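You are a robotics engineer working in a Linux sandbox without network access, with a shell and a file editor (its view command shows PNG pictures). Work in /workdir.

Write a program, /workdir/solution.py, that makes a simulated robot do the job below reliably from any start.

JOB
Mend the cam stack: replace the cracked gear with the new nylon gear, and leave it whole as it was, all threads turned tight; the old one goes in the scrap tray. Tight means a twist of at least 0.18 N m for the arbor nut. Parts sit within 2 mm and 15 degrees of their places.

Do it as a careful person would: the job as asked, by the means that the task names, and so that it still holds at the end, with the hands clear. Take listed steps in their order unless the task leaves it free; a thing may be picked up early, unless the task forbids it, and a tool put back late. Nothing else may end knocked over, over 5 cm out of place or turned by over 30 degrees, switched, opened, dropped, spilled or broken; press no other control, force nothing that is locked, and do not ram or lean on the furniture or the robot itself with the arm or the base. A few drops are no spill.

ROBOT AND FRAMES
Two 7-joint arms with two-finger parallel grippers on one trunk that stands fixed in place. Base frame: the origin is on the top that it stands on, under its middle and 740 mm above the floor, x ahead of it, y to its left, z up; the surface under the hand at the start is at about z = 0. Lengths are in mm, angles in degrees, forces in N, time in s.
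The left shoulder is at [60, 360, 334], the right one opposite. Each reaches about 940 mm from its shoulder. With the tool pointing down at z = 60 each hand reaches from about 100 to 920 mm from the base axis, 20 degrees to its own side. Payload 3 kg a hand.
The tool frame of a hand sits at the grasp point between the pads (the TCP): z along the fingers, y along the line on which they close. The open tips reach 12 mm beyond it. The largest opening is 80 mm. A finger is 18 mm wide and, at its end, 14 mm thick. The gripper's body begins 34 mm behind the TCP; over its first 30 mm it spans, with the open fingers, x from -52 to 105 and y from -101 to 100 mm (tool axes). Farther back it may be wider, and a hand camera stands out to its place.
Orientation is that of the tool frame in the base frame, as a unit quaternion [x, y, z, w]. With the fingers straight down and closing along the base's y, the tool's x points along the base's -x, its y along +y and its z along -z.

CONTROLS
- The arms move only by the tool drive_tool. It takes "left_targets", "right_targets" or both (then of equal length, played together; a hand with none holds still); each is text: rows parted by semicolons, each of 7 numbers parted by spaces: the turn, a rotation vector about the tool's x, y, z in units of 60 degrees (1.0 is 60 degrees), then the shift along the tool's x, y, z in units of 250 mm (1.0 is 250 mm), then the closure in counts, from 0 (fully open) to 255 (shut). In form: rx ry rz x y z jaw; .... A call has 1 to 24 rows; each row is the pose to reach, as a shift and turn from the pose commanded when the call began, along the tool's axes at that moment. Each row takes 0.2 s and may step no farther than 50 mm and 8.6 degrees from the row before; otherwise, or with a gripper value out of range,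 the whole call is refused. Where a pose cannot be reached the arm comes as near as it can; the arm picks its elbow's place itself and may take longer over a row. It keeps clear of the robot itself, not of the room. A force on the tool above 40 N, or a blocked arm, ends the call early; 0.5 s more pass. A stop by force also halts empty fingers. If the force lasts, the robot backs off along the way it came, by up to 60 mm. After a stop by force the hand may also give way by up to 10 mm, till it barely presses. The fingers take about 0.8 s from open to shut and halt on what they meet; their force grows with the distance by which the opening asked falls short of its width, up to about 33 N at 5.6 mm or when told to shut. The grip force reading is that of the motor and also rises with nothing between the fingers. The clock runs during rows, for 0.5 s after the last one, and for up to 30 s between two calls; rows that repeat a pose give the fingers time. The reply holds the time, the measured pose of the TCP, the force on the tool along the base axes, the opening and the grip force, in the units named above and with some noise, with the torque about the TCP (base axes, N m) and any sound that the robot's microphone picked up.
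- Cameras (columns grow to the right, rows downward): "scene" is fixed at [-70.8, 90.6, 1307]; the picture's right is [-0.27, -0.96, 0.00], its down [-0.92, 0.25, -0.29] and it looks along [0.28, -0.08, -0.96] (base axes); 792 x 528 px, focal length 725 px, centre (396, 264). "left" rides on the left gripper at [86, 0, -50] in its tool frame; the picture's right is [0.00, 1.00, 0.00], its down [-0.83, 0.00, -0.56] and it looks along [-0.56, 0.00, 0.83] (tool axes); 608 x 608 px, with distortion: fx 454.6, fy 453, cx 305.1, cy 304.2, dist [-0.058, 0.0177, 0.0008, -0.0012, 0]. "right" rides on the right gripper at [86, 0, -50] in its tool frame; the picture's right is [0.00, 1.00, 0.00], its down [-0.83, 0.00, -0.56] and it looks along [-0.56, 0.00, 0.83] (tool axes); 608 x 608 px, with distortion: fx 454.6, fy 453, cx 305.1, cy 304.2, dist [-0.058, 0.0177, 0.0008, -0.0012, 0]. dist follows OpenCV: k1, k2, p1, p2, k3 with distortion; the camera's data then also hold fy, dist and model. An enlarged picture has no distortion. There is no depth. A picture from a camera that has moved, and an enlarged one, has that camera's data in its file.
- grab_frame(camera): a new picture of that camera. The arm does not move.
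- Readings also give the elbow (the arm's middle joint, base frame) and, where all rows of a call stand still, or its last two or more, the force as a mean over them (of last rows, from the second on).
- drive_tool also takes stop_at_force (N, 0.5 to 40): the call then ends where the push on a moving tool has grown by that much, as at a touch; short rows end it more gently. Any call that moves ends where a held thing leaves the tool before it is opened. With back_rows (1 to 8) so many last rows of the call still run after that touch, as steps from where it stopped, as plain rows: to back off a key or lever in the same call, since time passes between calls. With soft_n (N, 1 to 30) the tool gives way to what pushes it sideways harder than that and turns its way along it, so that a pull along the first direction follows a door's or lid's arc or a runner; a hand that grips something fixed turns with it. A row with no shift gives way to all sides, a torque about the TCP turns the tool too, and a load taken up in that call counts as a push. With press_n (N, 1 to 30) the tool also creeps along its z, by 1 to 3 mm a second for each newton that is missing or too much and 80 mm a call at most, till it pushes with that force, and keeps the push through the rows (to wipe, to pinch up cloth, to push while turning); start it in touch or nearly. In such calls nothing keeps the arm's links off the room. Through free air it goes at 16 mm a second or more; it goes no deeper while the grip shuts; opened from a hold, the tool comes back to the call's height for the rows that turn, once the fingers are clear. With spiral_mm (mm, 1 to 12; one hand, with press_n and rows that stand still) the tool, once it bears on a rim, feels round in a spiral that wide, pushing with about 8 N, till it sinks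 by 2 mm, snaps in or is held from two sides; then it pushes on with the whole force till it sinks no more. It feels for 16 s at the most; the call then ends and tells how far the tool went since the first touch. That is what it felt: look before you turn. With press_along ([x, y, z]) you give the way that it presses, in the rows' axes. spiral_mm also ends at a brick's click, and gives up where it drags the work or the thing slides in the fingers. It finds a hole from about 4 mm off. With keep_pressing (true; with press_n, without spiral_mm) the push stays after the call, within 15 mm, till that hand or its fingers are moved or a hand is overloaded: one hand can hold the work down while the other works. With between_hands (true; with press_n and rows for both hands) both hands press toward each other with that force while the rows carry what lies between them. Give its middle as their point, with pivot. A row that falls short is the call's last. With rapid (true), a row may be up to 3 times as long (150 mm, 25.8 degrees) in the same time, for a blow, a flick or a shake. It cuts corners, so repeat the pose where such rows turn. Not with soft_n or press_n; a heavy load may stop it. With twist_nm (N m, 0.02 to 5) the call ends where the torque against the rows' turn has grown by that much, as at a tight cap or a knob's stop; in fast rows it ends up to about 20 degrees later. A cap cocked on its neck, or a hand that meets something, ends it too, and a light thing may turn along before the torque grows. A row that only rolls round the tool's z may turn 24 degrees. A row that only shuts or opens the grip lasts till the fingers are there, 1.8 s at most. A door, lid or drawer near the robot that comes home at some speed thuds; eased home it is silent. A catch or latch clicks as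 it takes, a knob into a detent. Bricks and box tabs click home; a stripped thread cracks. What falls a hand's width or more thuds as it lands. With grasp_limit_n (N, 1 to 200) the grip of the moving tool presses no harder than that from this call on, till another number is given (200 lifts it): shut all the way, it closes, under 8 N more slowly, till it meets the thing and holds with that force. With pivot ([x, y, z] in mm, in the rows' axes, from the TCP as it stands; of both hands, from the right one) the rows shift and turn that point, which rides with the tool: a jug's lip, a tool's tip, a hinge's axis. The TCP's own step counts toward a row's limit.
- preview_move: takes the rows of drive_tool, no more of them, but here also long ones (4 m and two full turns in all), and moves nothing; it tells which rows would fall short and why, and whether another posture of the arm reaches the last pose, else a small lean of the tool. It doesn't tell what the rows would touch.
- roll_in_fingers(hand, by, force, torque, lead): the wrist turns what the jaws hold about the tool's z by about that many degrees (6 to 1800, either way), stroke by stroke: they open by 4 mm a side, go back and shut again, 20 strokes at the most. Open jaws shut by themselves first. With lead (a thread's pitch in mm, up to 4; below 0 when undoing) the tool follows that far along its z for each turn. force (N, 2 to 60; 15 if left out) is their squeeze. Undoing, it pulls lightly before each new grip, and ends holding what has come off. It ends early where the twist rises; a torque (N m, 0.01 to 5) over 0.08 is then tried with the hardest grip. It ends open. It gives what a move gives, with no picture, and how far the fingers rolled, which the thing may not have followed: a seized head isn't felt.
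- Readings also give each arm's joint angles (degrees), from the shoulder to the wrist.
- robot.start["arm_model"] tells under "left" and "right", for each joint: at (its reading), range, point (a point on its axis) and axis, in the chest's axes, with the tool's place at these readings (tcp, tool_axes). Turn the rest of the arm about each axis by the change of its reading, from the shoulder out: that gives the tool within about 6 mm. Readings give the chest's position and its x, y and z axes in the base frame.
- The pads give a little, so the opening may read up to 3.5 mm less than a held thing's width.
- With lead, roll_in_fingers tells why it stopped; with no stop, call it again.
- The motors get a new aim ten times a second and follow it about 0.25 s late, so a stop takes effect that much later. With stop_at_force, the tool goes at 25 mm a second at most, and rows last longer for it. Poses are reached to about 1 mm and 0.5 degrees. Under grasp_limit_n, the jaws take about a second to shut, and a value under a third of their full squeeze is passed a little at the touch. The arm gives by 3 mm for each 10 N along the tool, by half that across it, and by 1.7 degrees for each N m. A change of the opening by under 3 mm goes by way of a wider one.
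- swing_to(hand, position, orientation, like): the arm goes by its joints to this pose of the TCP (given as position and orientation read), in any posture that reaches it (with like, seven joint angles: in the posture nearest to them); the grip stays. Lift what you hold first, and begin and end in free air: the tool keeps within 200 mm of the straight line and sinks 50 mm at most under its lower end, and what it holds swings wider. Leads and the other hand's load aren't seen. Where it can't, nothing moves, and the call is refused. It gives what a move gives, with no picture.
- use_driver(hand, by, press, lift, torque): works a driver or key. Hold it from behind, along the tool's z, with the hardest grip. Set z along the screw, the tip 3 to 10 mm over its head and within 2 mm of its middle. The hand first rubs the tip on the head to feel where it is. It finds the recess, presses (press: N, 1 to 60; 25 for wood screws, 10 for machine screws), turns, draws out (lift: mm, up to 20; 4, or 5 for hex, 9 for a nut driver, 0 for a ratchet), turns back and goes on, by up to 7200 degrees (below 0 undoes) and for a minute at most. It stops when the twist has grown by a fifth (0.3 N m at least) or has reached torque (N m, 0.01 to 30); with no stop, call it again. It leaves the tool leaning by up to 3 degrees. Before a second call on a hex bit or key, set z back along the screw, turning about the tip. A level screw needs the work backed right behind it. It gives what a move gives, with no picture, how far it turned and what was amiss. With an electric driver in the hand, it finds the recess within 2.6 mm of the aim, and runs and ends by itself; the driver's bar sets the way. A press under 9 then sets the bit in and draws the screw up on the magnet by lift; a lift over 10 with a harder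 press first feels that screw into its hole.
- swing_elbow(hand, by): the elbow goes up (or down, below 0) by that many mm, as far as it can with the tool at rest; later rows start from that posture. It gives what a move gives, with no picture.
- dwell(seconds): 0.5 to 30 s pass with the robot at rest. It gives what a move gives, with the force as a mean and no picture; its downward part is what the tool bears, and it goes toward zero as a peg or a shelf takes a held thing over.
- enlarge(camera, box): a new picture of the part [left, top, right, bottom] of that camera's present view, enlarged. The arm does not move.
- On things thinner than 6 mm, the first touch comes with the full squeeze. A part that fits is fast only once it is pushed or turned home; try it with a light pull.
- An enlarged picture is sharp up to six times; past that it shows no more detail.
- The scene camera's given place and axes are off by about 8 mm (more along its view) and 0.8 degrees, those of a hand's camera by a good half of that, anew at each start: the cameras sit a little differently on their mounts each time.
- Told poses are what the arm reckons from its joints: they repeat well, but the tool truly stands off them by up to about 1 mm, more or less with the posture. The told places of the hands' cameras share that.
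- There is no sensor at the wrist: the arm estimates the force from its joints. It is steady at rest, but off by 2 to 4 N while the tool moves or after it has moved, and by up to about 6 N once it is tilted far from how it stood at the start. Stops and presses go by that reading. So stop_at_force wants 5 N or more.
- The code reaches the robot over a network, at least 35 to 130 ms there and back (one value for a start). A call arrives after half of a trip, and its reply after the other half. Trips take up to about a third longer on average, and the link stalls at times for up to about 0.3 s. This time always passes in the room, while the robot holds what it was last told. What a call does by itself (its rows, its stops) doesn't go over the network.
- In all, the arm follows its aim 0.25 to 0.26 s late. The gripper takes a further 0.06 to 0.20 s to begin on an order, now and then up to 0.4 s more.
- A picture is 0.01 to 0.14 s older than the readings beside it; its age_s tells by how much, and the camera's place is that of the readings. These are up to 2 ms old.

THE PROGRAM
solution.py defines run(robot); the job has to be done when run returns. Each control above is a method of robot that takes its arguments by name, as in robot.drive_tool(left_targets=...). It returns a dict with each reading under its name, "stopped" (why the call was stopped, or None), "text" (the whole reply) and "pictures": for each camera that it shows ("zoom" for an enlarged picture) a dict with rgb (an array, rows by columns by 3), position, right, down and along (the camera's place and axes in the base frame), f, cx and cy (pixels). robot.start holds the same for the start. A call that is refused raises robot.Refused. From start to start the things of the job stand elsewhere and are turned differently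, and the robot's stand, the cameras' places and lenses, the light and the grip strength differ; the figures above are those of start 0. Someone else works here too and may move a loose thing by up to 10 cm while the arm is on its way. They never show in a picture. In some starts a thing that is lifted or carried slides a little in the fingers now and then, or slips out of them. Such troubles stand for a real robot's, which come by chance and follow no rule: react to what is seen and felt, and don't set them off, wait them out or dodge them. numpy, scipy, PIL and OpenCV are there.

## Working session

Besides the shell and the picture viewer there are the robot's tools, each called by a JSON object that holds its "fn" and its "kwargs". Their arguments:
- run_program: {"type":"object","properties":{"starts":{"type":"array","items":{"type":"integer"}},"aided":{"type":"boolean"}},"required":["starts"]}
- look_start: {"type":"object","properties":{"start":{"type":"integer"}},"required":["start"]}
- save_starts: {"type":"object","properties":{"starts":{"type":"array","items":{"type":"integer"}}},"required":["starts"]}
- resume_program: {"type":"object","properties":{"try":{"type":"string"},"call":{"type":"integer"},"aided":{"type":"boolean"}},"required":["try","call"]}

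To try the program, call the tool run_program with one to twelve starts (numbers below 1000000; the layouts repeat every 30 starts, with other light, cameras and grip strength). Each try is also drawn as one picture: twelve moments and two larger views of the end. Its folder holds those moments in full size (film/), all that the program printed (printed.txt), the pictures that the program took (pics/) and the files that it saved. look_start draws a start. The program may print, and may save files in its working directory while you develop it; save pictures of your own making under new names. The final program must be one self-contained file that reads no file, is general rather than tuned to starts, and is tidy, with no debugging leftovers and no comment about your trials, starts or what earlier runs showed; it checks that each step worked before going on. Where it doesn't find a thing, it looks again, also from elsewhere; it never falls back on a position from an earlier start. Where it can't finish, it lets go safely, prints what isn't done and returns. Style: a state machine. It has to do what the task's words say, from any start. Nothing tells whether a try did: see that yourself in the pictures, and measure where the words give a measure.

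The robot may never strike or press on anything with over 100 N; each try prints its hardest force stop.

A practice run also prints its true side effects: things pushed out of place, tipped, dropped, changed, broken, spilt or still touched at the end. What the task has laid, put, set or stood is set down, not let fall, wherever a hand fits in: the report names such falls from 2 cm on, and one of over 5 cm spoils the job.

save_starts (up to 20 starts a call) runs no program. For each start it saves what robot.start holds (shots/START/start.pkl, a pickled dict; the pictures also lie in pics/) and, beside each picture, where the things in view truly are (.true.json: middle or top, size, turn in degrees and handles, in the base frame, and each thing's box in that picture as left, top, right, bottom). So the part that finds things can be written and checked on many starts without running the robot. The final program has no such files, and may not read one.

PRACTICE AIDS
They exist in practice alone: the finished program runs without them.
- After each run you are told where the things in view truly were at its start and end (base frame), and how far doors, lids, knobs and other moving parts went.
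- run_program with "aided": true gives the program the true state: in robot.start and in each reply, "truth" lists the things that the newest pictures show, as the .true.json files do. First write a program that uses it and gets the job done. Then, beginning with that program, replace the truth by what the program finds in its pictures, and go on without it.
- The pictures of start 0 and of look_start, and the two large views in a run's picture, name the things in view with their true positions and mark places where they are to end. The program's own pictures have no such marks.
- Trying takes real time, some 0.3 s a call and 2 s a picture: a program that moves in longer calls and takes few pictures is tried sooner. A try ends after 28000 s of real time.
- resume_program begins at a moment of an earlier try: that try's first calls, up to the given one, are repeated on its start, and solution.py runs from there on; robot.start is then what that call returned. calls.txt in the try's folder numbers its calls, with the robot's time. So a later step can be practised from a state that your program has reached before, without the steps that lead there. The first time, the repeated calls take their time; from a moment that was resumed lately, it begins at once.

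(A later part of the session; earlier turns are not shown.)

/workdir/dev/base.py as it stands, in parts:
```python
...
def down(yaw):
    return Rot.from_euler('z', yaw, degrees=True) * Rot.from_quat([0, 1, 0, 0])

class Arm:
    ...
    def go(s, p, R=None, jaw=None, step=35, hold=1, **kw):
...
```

{"fn": "run_program", "kwargs": {"starts": [0], "aided": true}}

```text
start 0: the program ran to its end; ended at 11 s after 17 calls; force stops 0; side effects: none; picture: runs/002_start0/film.png
truly, at the start (base frame, mm): nylon gear middle [370.0, 26.0, 20.0], turned 106.0 degrees; pattern cam middle [270.0, 20.0, 56.0], turned -90.0 degrees; pattern cam middle [270.0, 20.0, 67.0], turned -90.0 degrees; pattern cam middle [270.0, 20.0, 78.0], turned -90.0 degrees; pattern cam middle [270.0, 20.0, 89.0], turned -90.0 degrees; arbor nut middle [270.0, 20.0, 102.0], turned -90.0 degrees; cracked gear middle [270.0, 20.0, 42.0], turned -90.0 degrees; cams scrap top [345.0, -155.0, 15.0], turned -90.0 degrees; cam stack leaflet middle [565.0, 20.0, 133.0], turned -90.0 degrees; cam stack job board middle [295.0, 20.0, 6.0], turned -90.0 degrees; scrap tray middle [345.0, -155.0, 20.0], turned -90.0 degrees; cam arbor holder middle [270.0, 20.0, 59.0], turned -90.0 degrees
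truly, at the end (base frame, mm): nylon gear middle [370.0, 26.0, 20.0], turned 106.0 degrees; pattern cam middle [270.0, 20.0, 56.0], turned -90.0 degrees; pattern cam middle [270.0, 20.0, 67.0], turned -90.0 degrees; pattern cam middle [270.0, 20.0, 89.0], turned -90.0 degrees; cracked gear middle [270.0, 20.0, 42.0], turned -90.0 degrees; cams scrap top [345.0, -155.0, 15.0], turned -90.0 degrees; cam stack job board middle [295.0, 20.0, 6.0], turned -90.0 degrees; cam arbor holder middle [270.0, 20.0, 59.0], turned -90.0 degrees; cam stack leaflet middle [565.0, 20.0, 133.0], turned -90.0 degrees; scrap tray middle [345.0, -155.0, 20.0], turned -90.0 degrees
: [160.0, -160.0]
chest position: [0.0, 0.1, 334.0]
chest axes: [[1.0, 0.0, 0.0], [0.0, 1.0, 0.0], [0.0, 0.0, 1.0]]
time_s: 11.1
left_position: [369.7, 25.7, 89.8]
left_orientation: [0.707, 0.707, 0.002, -0.001]
left_force: [1.3, -0.8, -0.4]
left_wrist_torque: [0.24, 0.21, 0.26]
left_width: 79.9
left_gripper_force: 0.0
left_joint angles: [32.9, 13.2, 13.0, 145.5, -8.5, 21.9, -36.6]
left_elbow: [176.0, 263.2, 623.1]
right_position: [537.1, -246.6, 380.5]
right_orientation: [0.0, 1.0, 0.0, 0.001]
right_force: [0.1, -0.6, 1.2]
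right_wrist_torque: [0.04, -0.02, -0.03]
right_width: 79.9
right_gripper_force: 0.0
right_joint angles: [7.8, -11.9, 5.3, 124.7, 1.1, 67.1, 12.5]
right_elbow: [73.9, -350.0, 660.1]
left joints allow a turn about the tool's z of: [210.0, -200.0]
chest position: [0.0, 0.1, 334.0]
chest axes: [[1.0, 0.0, 0.0], [0.0, 1.0, 0.0], [0.0, 0.0, 1.0]]
[{'name': 'nylon gear', 'centre': [370.0, 26.0, 20.0], 'size': [52.0, 52.0, 18.0], 'yaw': 106.0, 'tilt': 0, 'foot_top_z': [11.0, 29.0]}, {'name': 'pattern cam', 'centre': [270.0, 20.0, 56.0], 'size': [47.0, 47.0, 11.0], 'yaw': -90.0, 'tilt': 0, 'foot_top_z': [51.0, 62.0]}, {'name': 'pattern cam', 'centre': [270.0, 20.0, 67.0], 'size': [47.0, 47.0, 11.0], 'yaw': -90.0, 'tilt': 0, 'foot_top_z': [62.0, 73.0]}, {'name': 'pattern cam', 'centre': [270.0, 20.0, 78.0], 'size': [47.0, 47.0, 11.0], 'yaw': -90.0, 'tilt': 0, 'foot_top_z': [73.0, 84.0]}, {'name': 'pattern cam', 'centre': [270.0, 20.0, 89.0], 'size': [47.0, 47.0, 11.0], 'yaw': -90.0, 'tilt': 0, 'foot_top_z': [84.0, 95.0]}, {'name': 'arbor nut', 'centre': [270.0, 20.0, 102.0], 'size': [28.0, 28.0, 15.0], 'yaw': -90.0, 'tilt': 0, 'foot_top_z': [95.0, 110.0]}, {'name': 'cracked gear', 'centre': [270.0, 20.0, 42.0], 'size': [52.0, 52.0, 18.0], 'yaw': -90.0, 'tilt': 0, 'foot_top_z': [33.0, 51.0]}, {'name': 'cams scrap', 'top': [345.0, -155.0, 15.0], 'size': [104.0, 94.0], 'yaw': -90.0}, {'name': 'cam stack job board', 'centre': [295.0, 20.0, 6.0], 'size': [640.0, 300.0, 11.0], 'yaw': -90.0, 'tilt': 0, 'foot_top_z': [0.0, 11.0]}, {'name': 'cam arbor holder', 'centre': [270.0, 20.0, 59.0], 'size': [120.0, 96.0, 96.0], 'yaw': -90.0, 'tilt': 0, 'foot_top_z': [11.0, 107.0]}, {'name': 'cam stack leaflet', 'centre': [565.0, 20.0, 133.0], 'size': [420.0, 193.0, 265.0], 'yaw': -90.0, 'tilt': 0,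 'foot_top_z': [0.0, 265.0]}, {'name': 'scrap tray', 'centre': [345.0, -155.0, 20.0], 'size': [110.0, 100.0, 18.0], 'yaw': -90.0, 'tilt': 0, 'foot_top_z': [11.0, 29.0]}]
```

```bash
cd /workdir/runs/002_start0; ls . pics film; cat calls.txt | cut -c1-200; grep -v '^right\|^chest\|^\[' printed.txt | cut -c1-600 | head -60
```

```text
.:
calls.txt
film
film.png
pics
printed.txt
solution.py

film:
00_0s.png
01_0s.png
02_8s.png
03_8s.png
04_8s.png
05_8s.png
06_11s.png
07_11s.png
08_11s.png
09_11s.png
10_11s.png
11_11s.png

pics:
000_left.json
000_left.png
000_right.json
000_right.png
000_scene.json
000_scene.png
002_left.json
002_left.png
003_zoom.json
003_zoom.png
004_zoom.json
004_zoom.png
005_zoom.json
005_zoom.png
006_zoom.json
006_zoom.png
008_left.json
008_left.png
009_zoom.json
009_zoom.png
012_left.json
012_left.png
013_zoom.json
013_zoom.png
016_left.json
016_left.png
017_zoom.json
017_zoom.png
018_scene.json
018_scene.png
1 2.2 s drive_tool
2 2.3 s grab_frame
3 2.3 s enlarge
4 2.4 s enlarge
5 2.5 s enlarge
6 2.6 s enlarge
7 4.8 s drive_tool
8 4.8 s grab_frame
9 4.9 s enlarge
10 8.1 s drive_tool
11 8.2 s grab_frame
12 8.3 s enlarge
13 9.6 s drive_tool
14 11.1 s drive_tool
15 11.2 s grab_frame
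16 11.3 s enlarge
17 11.3 s grab_frame
time_s: 2.2
left_position: [399.2, 20.2, 330.1]
left_orientation: [-0.002, 1.0, 0.001, 0.0]
left_force: [1.1, 0.0, 0.7]
left_wrist_torque: [0.09, 0.24, 0.02]
left_width: 79.9
left_gripper_force: 0.1
left_joint angles: [24.5, -11.9, 19.7, 131.5, 4.5, 59.9, 41.7]
left_elbow: [58.3, 330.0, 659.0]
left joints allow a turn about the tool's z of: [250.0, -80.0]
dict_keys(['stopped', 'text', 'time_s', 'left_position', 'left_orientation', 'left_force', 'left_wrist_torque', 'left_width', 'left_gripper_force', 'left_joint angles', 'left_elbow', 'right_position', 'right_orientation', 'right_force', 'right_wrist_torque', 'right_width', 'right_gripper_force', 'right_joint angles', 'right_elbow', "left joints allow a turn about the tool's z of", 'chest position', 'chest axes', 'truth', 'pictures']) dict_keys([])
taken dict_keys(['stopped', 'text', 'taken', 'truth', 'pictures'])
1.93 times; it has an f, cx and cy of its own {'position': array([313.8,  19.6, 380.2]), 'right': array([-0.0027,  1.    ,  0.0023]), 'down': array([0.8272, 0.0009, 0.5619]), 'along': array([ 0.5619,  0.0034, -0.8272]), 'f': 875.5, 'cx': 2.0, 'cy': 107.7, 'age_s': 0.037, 'rgb': (608, 608, 3)}
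time_s: 4.8
left_position: [270.9, 20.4, 159.9]
left_orientation: [0.002, 1.0, 0.001, 0.0]
left_force: [2.0, 0.6, -1.4]
left_wrist_torque: [0.14, 0.3, 0.16]
left_width: 79.9
left_gripper_force: 0.0
left_joint angles: [30.3, -7.2, 29.1, 156.0, 6.8, 30.6, 53.1]
left_elbow: [67.9, 309.2, 656.9]
left joints allow a turn about the tool's z of: [260.0, -70.0]
time_s: 8.1
left_position: [270.2, 19.9, 159.4]
left_orientation: [0.707, 0.707, -0.002, 0.001]
left_force: [0.5, 0.3, -0.1]
left_wrist_torque: [0.16, 0.2, -0.01]
left_width: 79.9
left_gripper_force: 0.1
left_joint angles: [38.1, -6.7, 21.0, 156.1, 5.1, 30.1, -35.4]
left_elbow: [72.8, 312.1, 657.1]
left joints allow a turn about the tool's z of: [170.0, -160.0]
time_s: 9.6
left_position: [370.1, 26.3, 160.5]
left_orientation: [0.707, 0.707, -0.001, 0.001]
left_force: [-1.0, 0.0, 0.6]
left_wrist_torque: [-0.07, -0.05, -0.07]
left_width: 79.9
left_gripper_force: 0.0
left_joint angles: [31.6, 1.7, 15.3, 145.9, -0.5, 32.2, -42.6]
left_elbow: [125.1, 295.0, 647.0]
left joints allow a turn about the tool's z of: [160.0, -160.0]
time_s: 11.1
left_position: [369.7, 25.7, 89.8]
left_orientation: [0.707, 0.707, 0.002, -0.001]
left_force: [1.3, -0.8, -0.4]
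left_wrist_torque: [0.24, 0.21, 0.26]
left_width: 79.9
left_gripper_force: 0.0
left_joint angles: [32.9, 13.2, 13.0, 145.5, -8.5, 21.9, -36.6]
left_elbow: [176.0, 263.2, 623.1]
left joints allow a turn about the tool's z of: [210.0, -200.0]
```

```bash
cd /workdir; cat > dev/mont.py <<'EOF'
import sys
from PIL import Image, ImageDraw
cols=int(sys.argv[1]); sz=int(sys.argv[2]); fs=sys.argv[3:]
W=Image.new('RGB',(sz*cols,sz*((len(fs)+cols-1)//cols)))
for i,f in enumerate(fs):
    im=Image.open(f).convert('RGB'); s=sz/max(im.size); im=im.resize((int(im.size[0]*s),int(im.size[1]*s)),Image.LANCZOS)
    ImageDraw.Draw(im).text((3,3),f.split('/')[-1],fill=(255,255,0))
    W.paste(im,(sz*(i%cols),sz*(i//cols)))
W.save('/tmp/m.png')
EOF
cd runs/002_start0/pics; python3 /workdir/dev/mont.py 2 608 003_zoom.png 004_zoom.png 005_zoom.png 006_zoom.png; python3 -c "
from PIL import Image
Image.open('/tmp/m.png').rotate(180).save('/tmp/m1.png')"; python3 /workdir/dev/mont.py 3 608 008_left.png 012_left.png 016_left.png 009_zoom.png 013_zoom.png 017_zoom.png
```

```text
(no output)
```

View /tmp/m1.png

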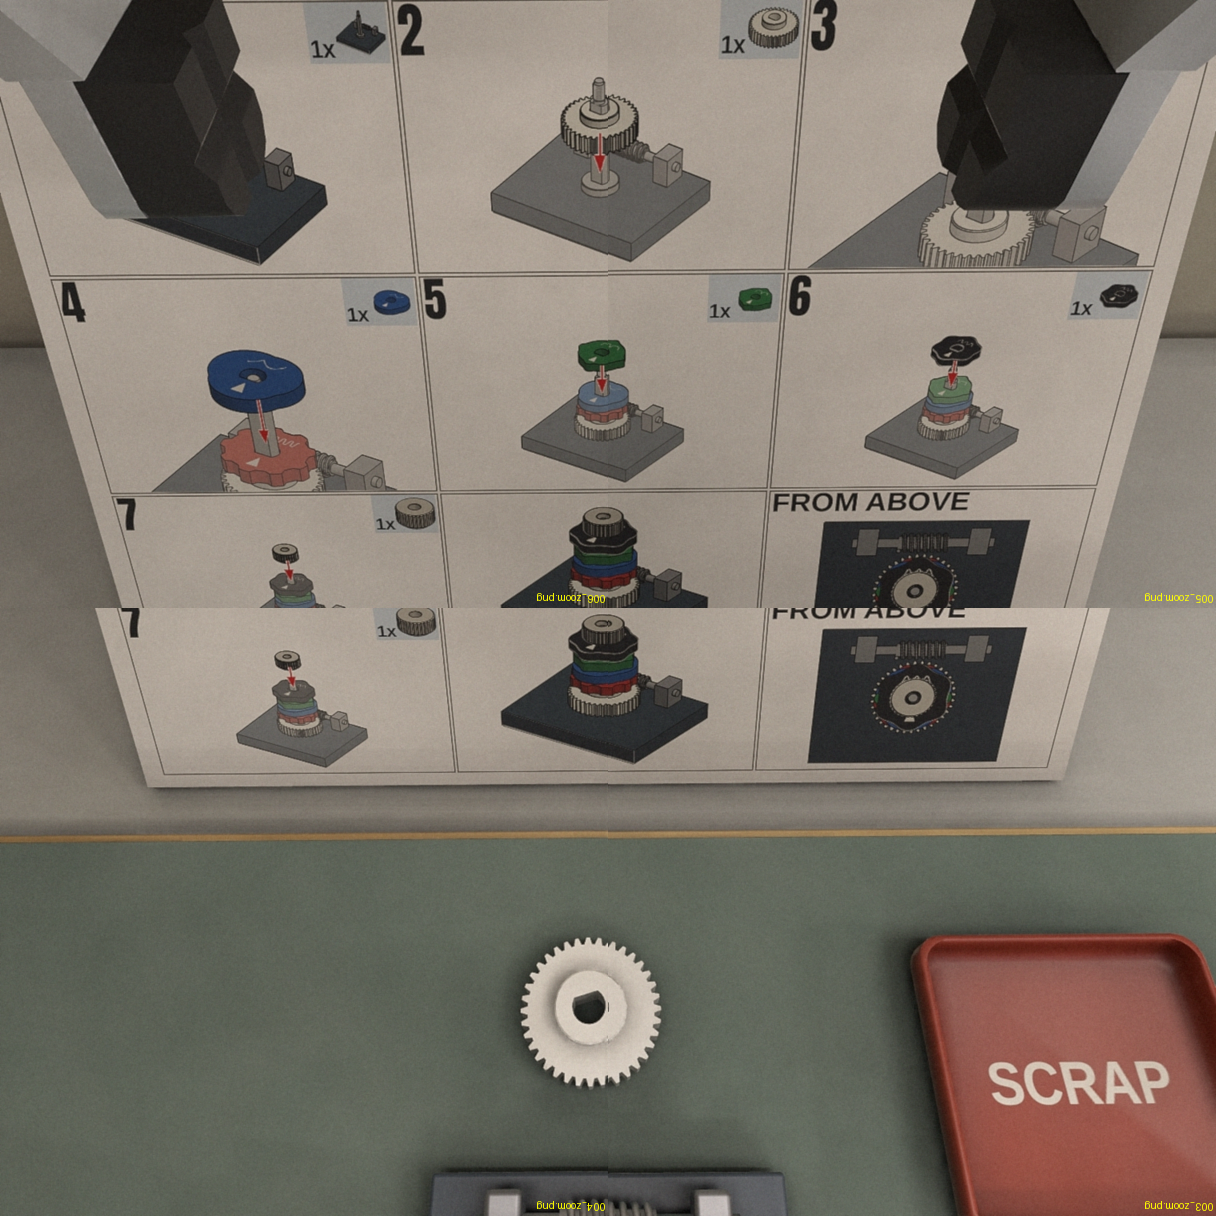

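View /tmp/m.png

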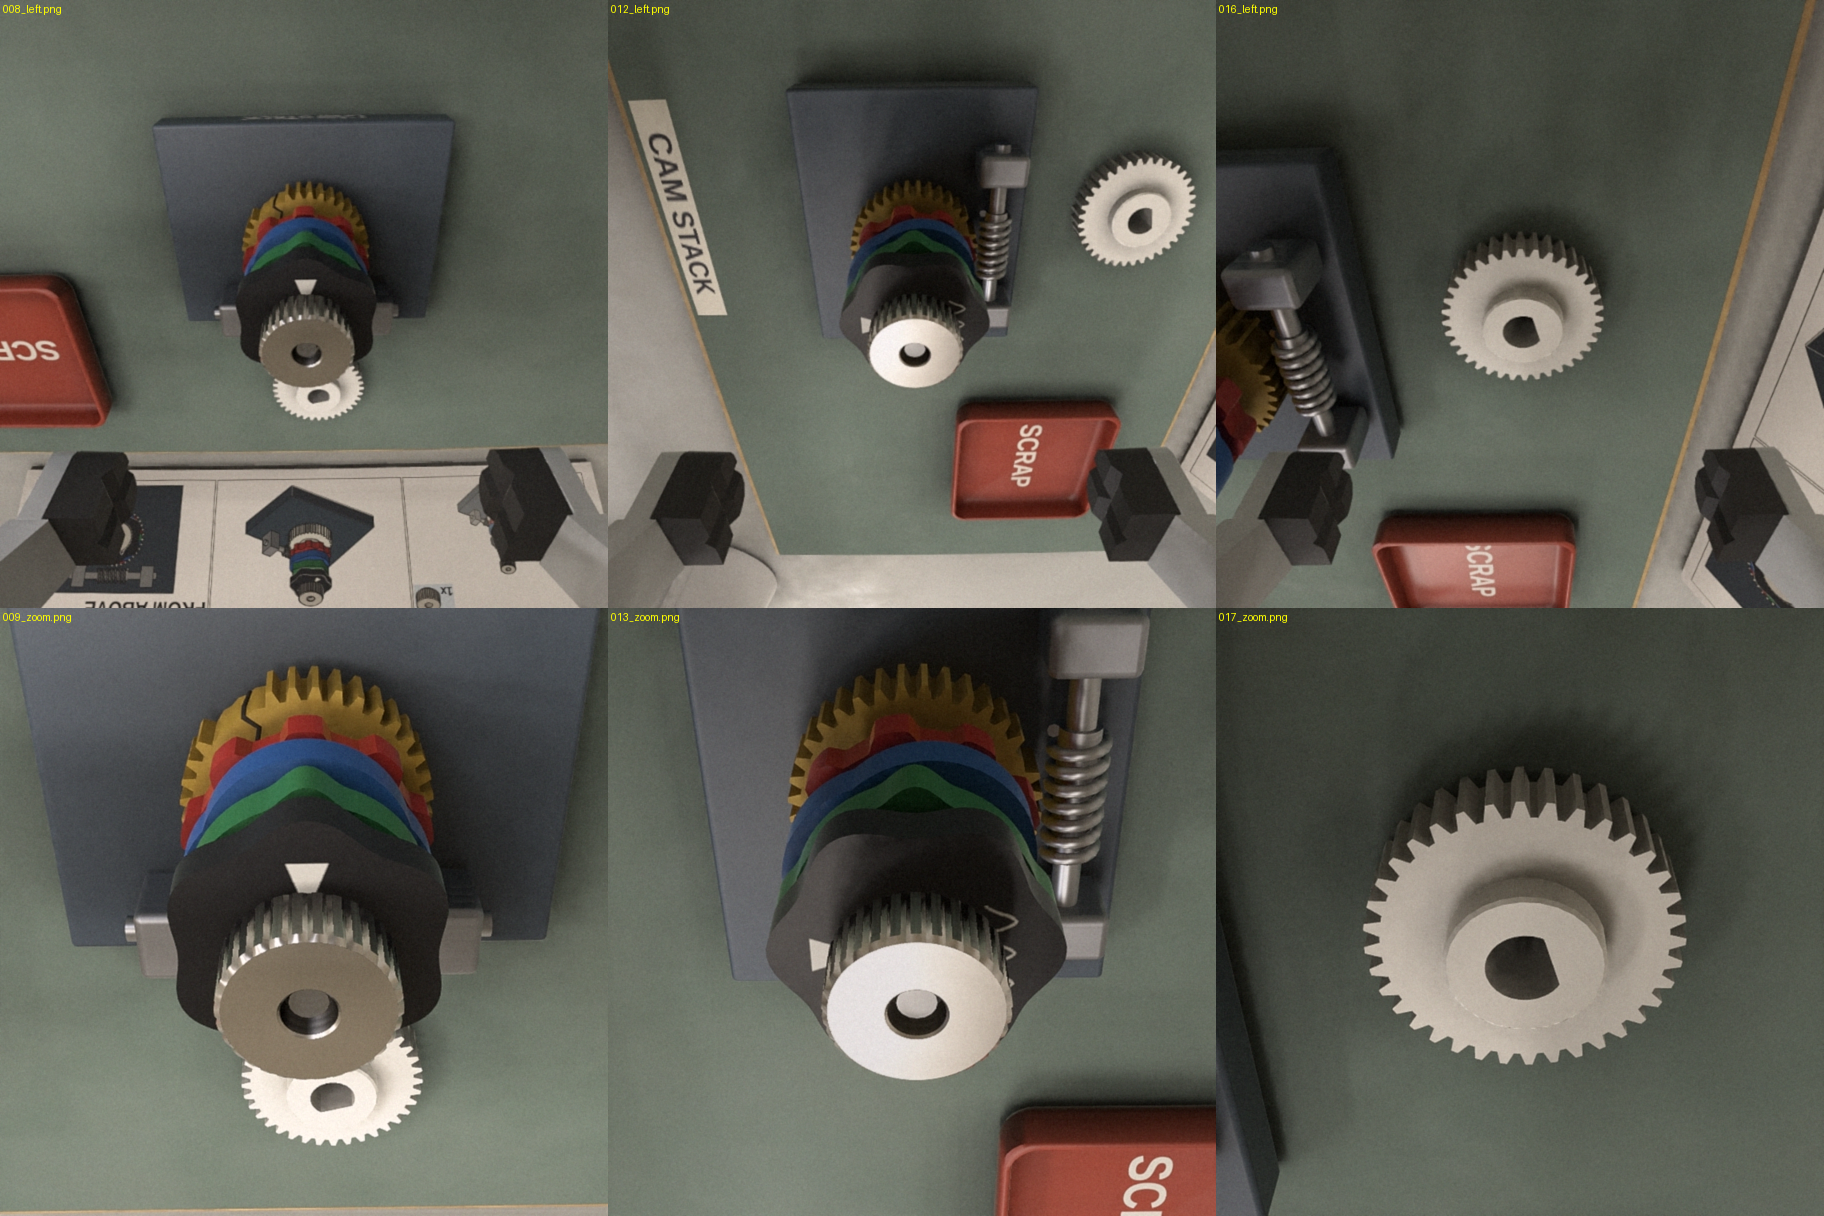

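```bash
cd /workdir; cat >> dev/base.py <<'EOF'

def show(A, tag=''):
    o=A.last; s=A.side
    print(tag, 't', o['time_s'], 'p', o[s+'_position'], 'e', np.round((A.R*down(0).inv()).as_euler('xyz',degrees=True),2), 'F', o[s+'_force'], 'T', o[s+'_wrist_torque'], 'w', o[s+'_width'], 'g', o[s+'_gripper_force'], 'stop', o['stopped'])
    known=('time_s','left_','right_','chest')
    ex=[l for l in o['text'].split('\n') if not l.startswith(known)]
    if ex: print('     ', ex)
def truth(o, name):
    return [(t['centre'],t['yaw'],t['tilt']) for t in o.get('truth',[]) if name in t['name']]
EOF
cat dev/base.py > solution.py; cat >> solution.py <<'EOF'
def run(robot):
    L = Arm(robot, 'left'); A = Arm(robot,'right')
    L.go([450, 420, 380], down(0))
    A.go([270,20,300], down(0)); show(A)
    A.go([270,20,160], down(0)); show(A)
    A.go([270,20,160], down(0)); show(A)
    robot.enlarge(camera='right', box=[0,408,200,608])
    A.go([270,20,160], down(0), jaw=255, hold=5); show(A)
    robot.enlarge(camera='right', box=[204,408,404,608])
    A.go([270,20,160], down(0), jaw=110, hold=5); show(A)
    A.go([270,20,108.5], down(0), step=15); show(A)
    A.go([270,20,108.5], down(0)); show(A)
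    A.go([270,20,108.5], down(0), jaw=255, hold=4); show(A)
    print(truth(robot.grab_frame(camera='right'),'nut'))
    for i in range(6):
        A.last=robot.roll_in_fingers(hand='right', by=-720, force=30, lead=-1.25); show(A,'roll')
        o=robot.grab_frame(camera='right')
        print(truth(o,'nut'), truth(o,'holder'))
        if A.last['right_width']<30: break
EOF
```

```text
(no output)
```

{"fn": "run_program", "kwargs": {"starts": [0], "aided": true}}

```text
start 0: the program ran to its end; ended at 206 s after 20 calls; force stops 0; side effects: cams nut is still touched; picture: runs/003_start0/film.png
truly, at the start (base frame, mm): nylon gear middle [370.0, 26.0, 20.0], turned 106.0 degrees; pattern cam middle [270.0, 20.0, 56.0], turned -90.0 degrees; pattern cam middle [270.0, 20.0, 67.0], turned -90.0 degrees; pattern cam middle [270.0, 20.0, 78.0], turned -90.0 degrees; pattern cam middle [270.0, 20.0, 89.0], turned -90.0 degrees; arbor nut middle [270.0, 20.0, 102.0], turned -90.0 degrees; cracked gear middle [270.0, 20.0, 42.0], turned -90.0 degrees; cams scrap top [345.0, -155.0, 15.0], turned -90.0 degrees; cam stack leaflet middle [565.0, 20.0, 133.0], turned -90.0 degrees; cam stack job board middle [295.0, 20.0, 6.0], turned -90.0 degrees; scrap tray middle [345.0, -155.0, 20.0], turned -90.0 degrees; cam arbor holder middle [270.0, 20.0, 59.0], turned -90.0 degrees
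truly, at the end (base frame, mm): nylon gear middle [370.0, 26.0, 20.0], turned 106.0 degrees; pattern cam middle [269.0, 19.0, 57.0], turned -89.0 degrees; pattern cam middle [269.0, 19.0, 68.0], turned -89.0 degrees; pattern cam middle [269.0, 19.0, 79.0], turned -89.0 degrees; pattern cam middle [269.0, 19.0, 90.0], turned -89.0 degrees; arbor nut middle [269.0, 19.0, 115.0], turned 18.0 degrees; cracked gear middle [269.0, 19.0, 42.0], turned -89.0 degrees; cam arbor holder middle [269.0, 19.0, 59.0], turned -89.0 degrees; cam stack job board middle [295.0, 20.0, 6.0], turned -90.0 degrees; scrap tray middle [345.0, -155.0, 20.0], turned -90.0 degrees; cam stack leaflet middle [565.0, 20.0, 133.0], turned -90.0 degrees
ts allow a turn about the tool's z of: [100.0, -270.0]"]
 t 7.1 p [269.7, 19.8, 159.6] e [-0.   -0.11  0.11] F [0.9, -1.6, 1.6] T [0.15, 0.02, -0.02] w 79.9 g 0.1 stop None
      ["right joints allow a turn about the tool's z of: [60.0, -260.0]"]
 t 8.1 p [269.8, 19.9, 159.7] e [-0.   -0.11  0.11] F [0.9, -1.8, 1.5] T [0.16, 0.04, -0.01] w 79.9 g 0.0 stop None
      ["right joints allow a turn about the tool's z of: [60.0, -260.0]"]
 t 10.0 p [270.3, 20.1, 160.5] e [ 0.23  0.46 -0.23] F [0.5, -0.6, 1.7] T [-0.01, -0.04, -0.02] w 0.0 g 22.9 stop None
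      ["right joints allow a turn about the tool's z of: [60.0, -260.0]"]
 t 11.8 p [270.3, 20.2, 160.5] e [-0.23  0.12  0.23] F [0.7, -1.6, 1.4] T [0.16, 0.05, -0.04] w 45.5 g 0.1 stop None
      ["right joints allow a turn about the tool's z of: [60.0, -270.0]"]
 t 13.4 p [269.5, 19.8, 107.7] e [ 0.   -0.46 -0.34] F [0.6, -1.7, 3.5] T [0.21, 0.11, -0.03] w 45.5 g 0.1 stop None
      ["right joints allow a turn about the tool's z of: [50.0, -320.0]"]
 t 14.4 p [270.7, 20.3, 108.6] e [ 0.23 -0.    0.23] F [0.9, -2.5, 2.2] T [0.19, 0.09, -0.11] w 45.5 g 0.0 stop None
      ["right joints allow a turn about the tool's z of: [50.0, -310.0]"]
 t 16.0 p [269.1, 20.3, 108.4] e [-0.23  0.11 -0.  ] F [0.2, 2.6, 2.3] T [0.18, 0.19, -0.1] w 27.4 g 33.1 stop None
      ["right joints allow a turn about the tool's z of: [50.0, -310.0]"]
[([270.0, 20.0, 102.0], -90.0, 0)]
roll t 69.0 p [269.7, 19.4, 110.6] e [   0.8    -0.35 -179.54] F [1.2, -0.4, 0.4] T [-0.01, 0.17, -0.04] w 42.6 g 0.2 stop None
      ['fingers rolled: -720.0', 'strokes: 5']
[([269.0, 19.0, 105.0], -91.0, 0)] [([269.0, 19.0, 59.0], -89.0, 0)]
roll t 133.4 p [269.2, 19.2, 112.7] e [   1.26   -0.35 -179.43] F [1.1, -0.9, 2.0] T [0.15, 0.15, -0.06] w 42.4 g 0.1 stop None
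      ['fingers rolled: -720.0', 'strokes: 6']
[([269.0, 19.0, 107.0], -92.0, 0)] [([269.0, 19.0, 59.0], -89.0, 0)]
roll t 198.0 p [268.9, 19.0, 115.0] e [   1.25   -0.71 -177.72] F [-1.5, -0.9, 3.7] T [0.13, -0.14, -0.11] w 42.4 g 0.0 stop None
      ['fingers rolled: -720.0', 'strokes: 6']
[([269.0, 19.0, 110.0], -92.0, 0)] [([269.0, 19.0, 59.0], -89.0, 0)]
roll t 206.0 p [269.8, 18.9, 120.3] e [ -1.27  -0.99 -67.56] F [1.0, -1.8, 0.2] T [0.16, 0.16, -0.11] w 27.4 g 33.0 stop it has come off its thread and is still held
      ['fingers rolled: -110.0', 'strokes: 2', 'stopped: it has come off its thread and is still held']
[([269.0, 19.0, 115.0], 18.0, 2)] [([269.0, 19.0, 59.0], -89.0, 0)]
```

```bash
cd /workdir/runs/003_start0; cat calls.txt | tail -3; ls pics/*.png; cd pics; python3 /workdir/dev/mont.py 3 608 $(ls *.png | grep -v ^000 | sed -n '1p;2p;3p;4p;7p')
```

```text
18 198.1 s grab_frame
19 206.0 s roll_in_fingers
20 206.2 s grab_frame
pics/000_left.png
pics/000_right.png
pics/000_scene.png
pics/006_zoom.png
pics/008_zoom.png
pics/014_right.png
pics/017_right.png
pics/020_right.png
pics/023_right.png
pics/025_right.png
```

View /tmp/m.png

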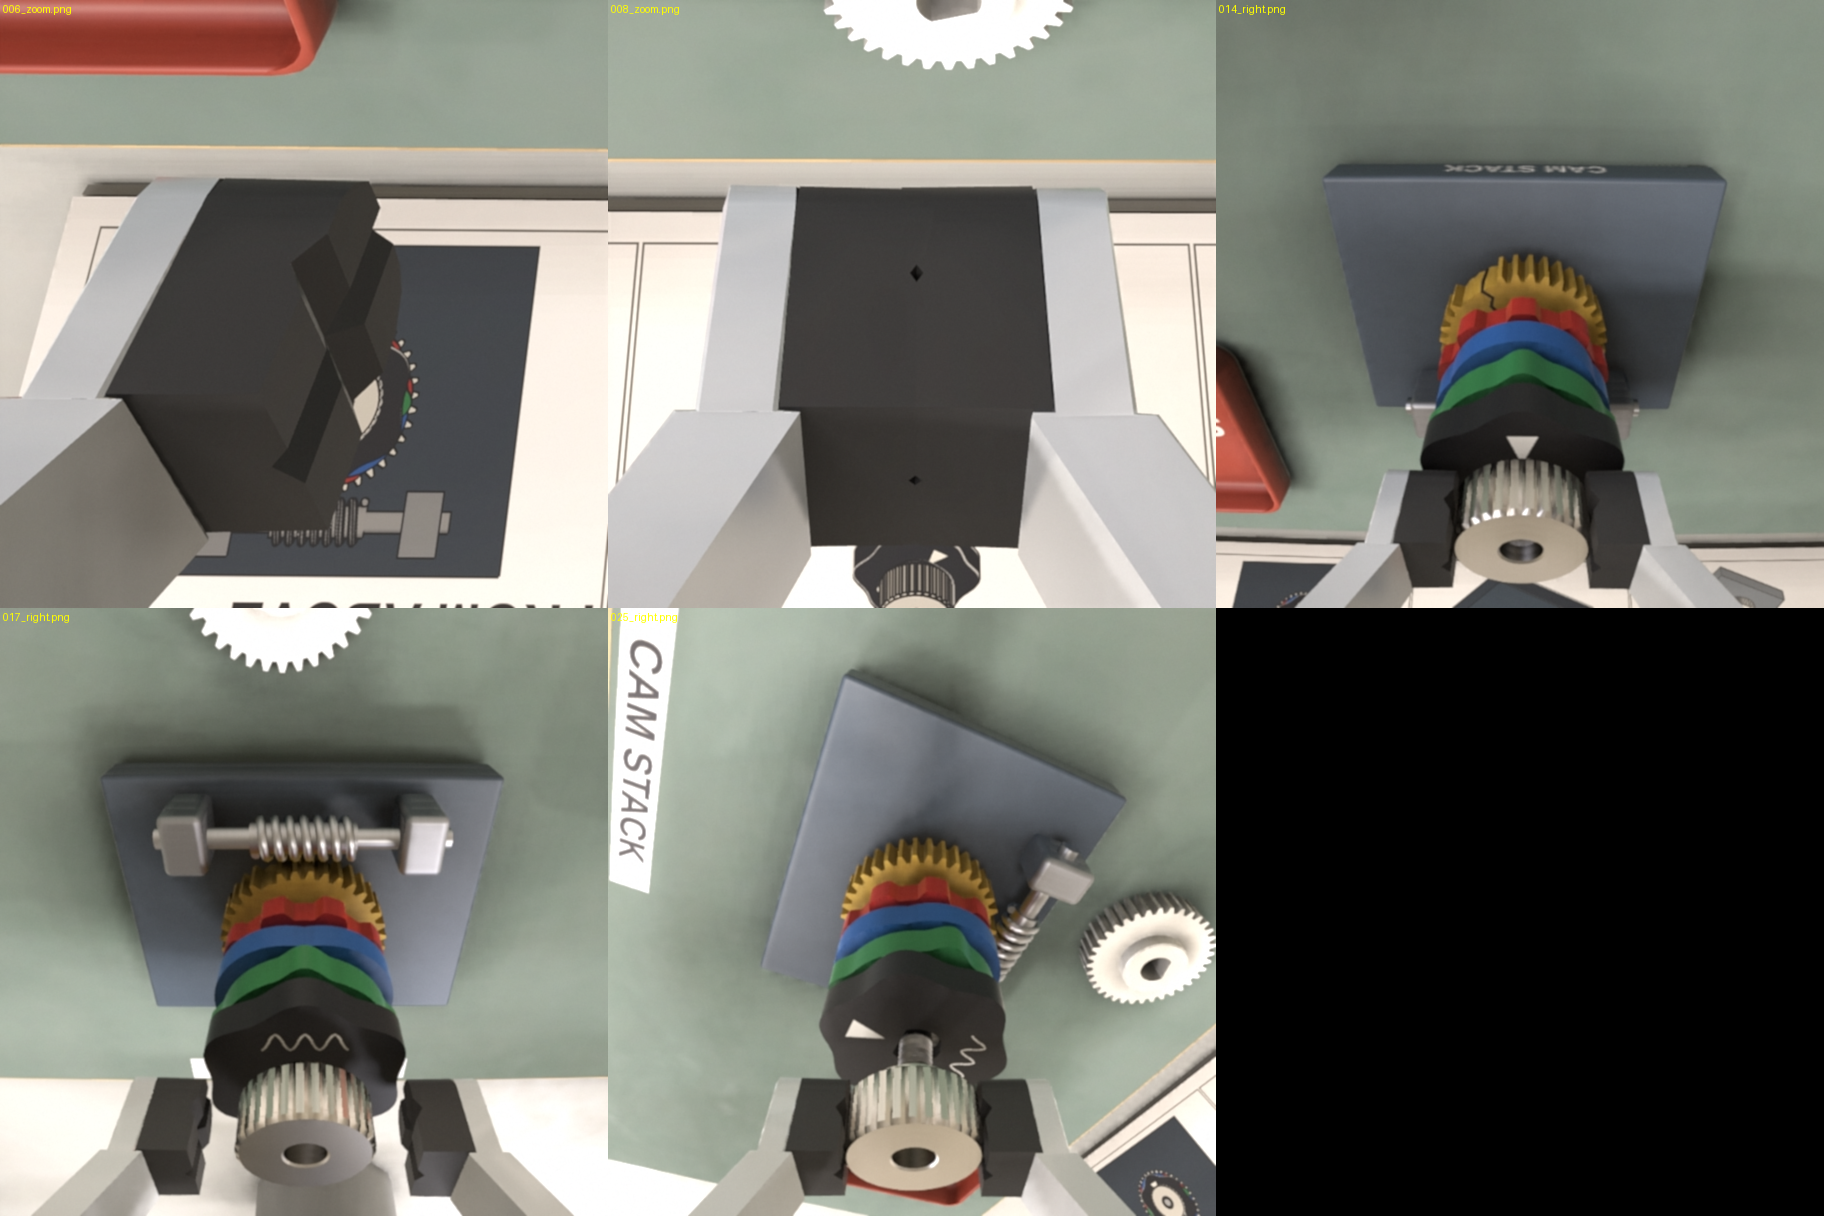

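```bash
cd /workdir; cat > dev/base.py <<'EOF'
import math, pickle
import numpy as np
import cv2
from scipy.spatial.transform import Rotation as Rot

def down(yaw):
    return Rot.from_euler('z', yaw, degrees=True) * Rot.from_quat([0, 1, 0, 0])

class Arm:
    def __init__(s, robot, side, jaw=0):
        s.r, s.side, s.jaw = robot, side, jaw
        s.last = robot.start if side+'_position' in robot.start else robot.dwell(seconds=0.5)
        s.sync()
    def sync(s): s.cp, s.cR = s.p, s.R
    @property
    def p(s): return np.array(s.last[s.side + '_position'], float)
    @property
    def R(s): return Rot.from_quat(s.last[s.side + '_orientation'])
    def rows(s, rows, **kw):
        t = '; '.join(' '.join('%.6f' % v for v in r[:6]) + ' %d' % r[6] for r in rows)
        s.last = s.r.drive_tool(**{s.side + '_targets': t}, **kw)
        r=np.array(rows[-1])
        s.cp = s.cp + s.cR.apply(r[3:6]*250); s.cR = s.cR*Rot.from_rotvec(r[:3]*60,degrees=True)
        if s.last['stopped'] or 'press_n' in kw or 'soft_n' in kw: s.sync()
        return s.last
    def go(s, p, R=None, jaw=None, step=35, hold=1, **kw):
        if jaw is not None: s.jaw = jaw
        R = R if R is not None else s.cR
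        p = s.cp if p is None else p
        while True:
            d = s.cR.inv().apply(np.array(p, float) - s.cp)
            w = (s.cR.inv() * R).as_rotvec(degrees=True)
            n = max(1, math.ceil(np.linalg.norm(d) / step), math.ceil(np.linalg.norm(w) / 8))
            rows = [[*(w * k / n / 60), *(d * k / n / 250), s.jaw] for k in range(1, n + 1)]
            rows += [rows[-1]] * hold
            out = s.rows(rows[:24], **kw)
            if n <= 24 or out['stopped']: return out
    def zoom(s, P, r):
        c = s.p + s.R.apply([86,0,-50]); q = s.R.inv().apply(np.array(P,float)-c)
        z = q@[-.56,0,.83]; u=305+454*q[1]/z; v=304+454*(q@[-.83,0,-.56])/z; h=max(51,454*r/z)
        u=min(max(u,h),608-h); v=min(max(v,h),608-h)
        return s.r.enlarge(camera=s.side, box=[int(u-h),int(v-h),int(u+h),int(v+h)])

def show(A, tag=''):
    o=A.last; s=A.side
    print(tag, 't', o['time_s'], 'p', o[s+'_position'], 'err', np.round(A.p-A.cp,1), 'e', np.round((A.R*down(0).inv()).as_euler('xyz',degrees=True),2), 'F', o[s+'_force'], 'T', o[s+'_wrist_torque'], 'w', o[s+'_width'], 'g', o[s+'_gripper_force'], 'stop', o['stopped'])
    known=('time_s','left','right','chest','stopped')
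    ex=[l for l in o['text'].split('\n') if not l.startswith(known)]
    if ex: print('     ', ex)
def truth(o, name):
    return [(t['centre'],t['yaw'],t['tilt']) for t in o.get('truth',[]) if name in t['name'] and 'centre' in t]
EOF
cat dev/base.py > solution.py; cat >> solution.py <<'EOF'
def run(robot):
    A = Arm(robot,'right',255)
    A.go(A.cp+[0,0,40]); show(A)
    A.go([220,130,160], down(0)); show(A)
    A.go([220,130,35], down(0)); show(A)
    for i in range(3): A.go(None,hold=4); show(A,'still')
    A.last=robot.dwell(seconds=3); show(A,'dwell')
    print(A.last['text'])
    for i in range(6): A.go(A.cp+[0.3,0,0],hold=2); show(A,'x+')
    for i in range(6): A.go(A.cp-[0.3,0,0],hold=2); show(A,'x-')
    A.go([220,130,18], step=1, stop_at_force=6); show(A,'set')
    A.go(None,hold=2); show(A,'still')
    A.go(None,jaw=100,hold=3); show(A,'open')
    A.go([220,130,90]); print(truth(A.zoom([220,130,20],25),'nut'))
    A.go([220,130,160],jaw=0)
    A.go([269,19,160]); A.zoom([269,19,95],32)
    spots=[[220,220],[330,130],[330,220],[220,-100],[345,-155]]
    for i,top in enumerate([95.3,84.3,73.3,62.3,46]):
        A.go([269,19,160],jaw=40)
        A.go([269,19,top+2.5],step=12,hold=3); show(A,'at')
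        A.go(None,jaw=255,hold=3); show(A,'grip')
        o=robot.grab_frame(camera='right')
        A.go([269,19,135],step=5,stop_at_force=15); show(A,'lift')
        o=robot.grab_frame(camera='right'); print(truth(o,'pattern'),truth(o,'cracked'),truth(o,'holder'))
        A.go([*spots[i],135]); A.go([*spots[i],40]); 
        A.go([*spots[i],18], step=1.5, stop_at_force=6); show(A,'set')
        A.go(None,jaw=40,hold=3)
        A.go([*spots[i],90]); A.zoom([*spots[i],20],32)
        A.go([*spots[i],160]); A.go([269,19,160]);A.zoom([269,19,top-11],40)
EOF
```

```text
(no output)
```

{"fn": "resume_program", "kwargs": {"try": "003_start0", "call": 19, "aided": true}}

```text
start 0: the program ran to its end; ended at 350 s after 102 calls; force stops 0; side effects: none; picture: runs/004_start0/film.png
truly, at the start (base frame, mm): nylon gear middle [370.0, 26.0, 20.0], turned 106.0 degrees; pattern cam middle [270.0, 20.0, 56.0], turned -90.0 degrees; pattern cam middle [270.0, 20.0, 67.0], turned -90.0 degrees; pattern cam middle [270.0, 20.0, 78.0], turned -90.0 degrees; pattern cam middle [270.0, 20.0, 89.0], turned -90.0 degrees; arbor nut middle [270.0, 20.0, 102.0], turned -90.0 degrees; cracked gear middle [270.0, 20.0, 42.0], turned -90.0 degrees; cams scrap top [345.0, -155.0, 15.0], turned -90.0 degrees; cam stack leaflet middle [565.0, 20.0, 133.0], turned -90.0 degrees; cam stack job board middle [295.0, 20.0, 6.0], turned -90.0 degrees; scrap tray middle [345.0, -155.0, 20.0], turned -90.0 degrees; cam arbor holder middle [270.0, 20.0, 59.0], turned -90.0 degrees
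truly, at the end (base frame, mm): nylon gear middle [370.0, 26.0, 20.0], turned 106.0 degrees; pattern cam middle [268.0, 18.0, 57.0], turned -88.0 degrees; pattern cam middle [268.0, 18.0, 68.0], turned -88.0 degrees; pattern cam middle [268.0, 18.0, 79.0], turned -88.0 degrees; pattern cam middle [268.0, 18.0, 90.0], turned -88.0 degrees; arbor nut middle [245.0, 74.0, 35.0], turned 52.0 degrees; cracked gear middle [268.0, 18.0, 42.0], turned -88.0 degrees; cams scrap top [345.0, -155.0, 15.0], turned -90.0 degrees; cam arbor holder middle [269.0, 18.0, 59.0], turned -89.0 degrees; cam stack job board middle [295.0, 20.0, 6.0], turned -90.0 degrees
8.7 -57.6  67.7] e [ -0.85  -3.03 -35.03] F [-0.4, -0.7, 3.0] T [0.05, 0.06, 0.04] w 0.0 g 22.5 stop None
at t 285.4 p [196.5, -37.0, 142.5] err [-72.5 -56.   66.7] e [ -0.85  -3.03 -35.03] F [1.3, 1.5, 3.2] T [-0.17, 0.19, -0.05] w 67.2 g 0.0 stop None
grip t 287.6 p [196.4, -37.0, 142.4] err [-72.6 -56.   66.6] e [ -0.85  -3.03 -34.89] F [1.6, 1.5, 3.0] T [-0.16, 0.24, -0.07] w 0.0 g 24.8 stop None
lift t 290.9 p [196.5, -37.8, 202.1] err [-72.5 -56.8  67.1] e [ -0.74  -3.   -35.04] F [1.4, -2.0, 1.6] T [0.07, 0.27, -0.13] w 0.0 g 24.7 stop None
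[([268.0, 18.0, 57.0], -88.0, 0), ([268.0, 18.0, 68.0], -88.0, 0), ([268.0, 18.0, 79.0], -88.0, 0), ([268.0, 18.0, 90.0], -88.0, 0)] [([268.0, 18.0, 42.0], -88.0, 0)] [([269.0, 18.0, 59.0], -89.0, 0)]
set t 298.2 p [259.3, 152.4, 85.5] err [-70.7 -67.6  67.5] e [ -0.61  -2.97 -35.77] F [0.8, -0.1, 1.0] T [0.02, 0.0, -0.06] w 0.0 g 24.7 stop None
at t 308.8 p [191.2, -46.8, 131.8] err [-77.8 -65.8  67. ] e [ -0.72  -3.   -35.76] F [-0.3, -0.2, 2.2] T [-0.02, 0.09, 0.05] w 67.2 g 0.1 stop None
grip t 310.8 p [191.2, -46.7, 131.7] err [-77.8 -65.7  66.9] e [ -0.64  -2.86 -35.77] F [-0.1, -0.2, 1.9] T [-0.03, 0.09, 0.06] w 0.0 g 23.9 stop None
lift t 314.7 p [190.5, -46.9, 201.6] err [-78.5 -65.9  66.6] e [ -0.64  -2.86 -35.77] F [-0.6, -2.0, -0.9] T [0.22, -0.01, -0.18] w 0.0 g 23.3 stop None
[([268.0, 18.0, 57.0], -88.0, 0), ([268.0, 18.0, 68.0], -88.0, 0), ([268.0, 18.0, 79.0], -88.0, 0), ([268.0, 18.0, 90.0], -88.0, 0)] [([268.0, 18.0, 42.0], -88.0, 0)] [([269.0, 18.0, 59.0], -89.0, 0)]
set t 319.7 p [175.9, -79.2, 190.0] err [-44.1  20.8 172. ] e [ -0.64  -2.86 -35.77] F [-0.9, -0.6, 2.0] T [0.01, -0.07, 0.02] w 0.0 g 23.5 stop None
at t 330.2 p [228.8, 37.5, 220.9] err [-40.2  18.5 172.4] e [ -0.64  -2.86 -35.77] F [0.5, -1.7, 3.7] T [0.15, 0.01, 0.09] w 67.9 g 0.1 stop None
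grip t 332.2 p [228.8, 37.5, 220.9] err [-40.2  18.5 172.4] e [ -0.64  -2.86 -35.77] F [0.1, -1.8, 3.8] T [0.16, -0.03, 0.1] w 0.0 g 22.7 stop None
lift t 336.6 p [228.2, 37.0, 307.2] err [-40.8  18.  172.2] e [ -0.64  -2.86 -35.77] F [-1.5, -1.5, 1.1] T [0.08, -0.23, -0.07] w 0.0 g 22.4 stop None
[([268.0, 18.0, 57.0], -88.0, 0), ([268.0, 18.0, 68.0], -88.0, 0), ([268.0, 18.0, 79.0], -88.0, 0), ([268.0, 18.0, 90.0], -88.0, 0)] [([268.0, 18.0, 42.0], -88.0, 0)] [([269.0, 18.0, 59.0], -89.0, 0)]
set t 342.8 p [260.7, -53.9, 265.8] err [-84.3 101.1 247.8] e [ -1.02  -3.48 -36.69] F [1.4, -2.7, 3.2] T [0.19, 0.23, 0.12] w 0.0 g 22.4 stop None
```

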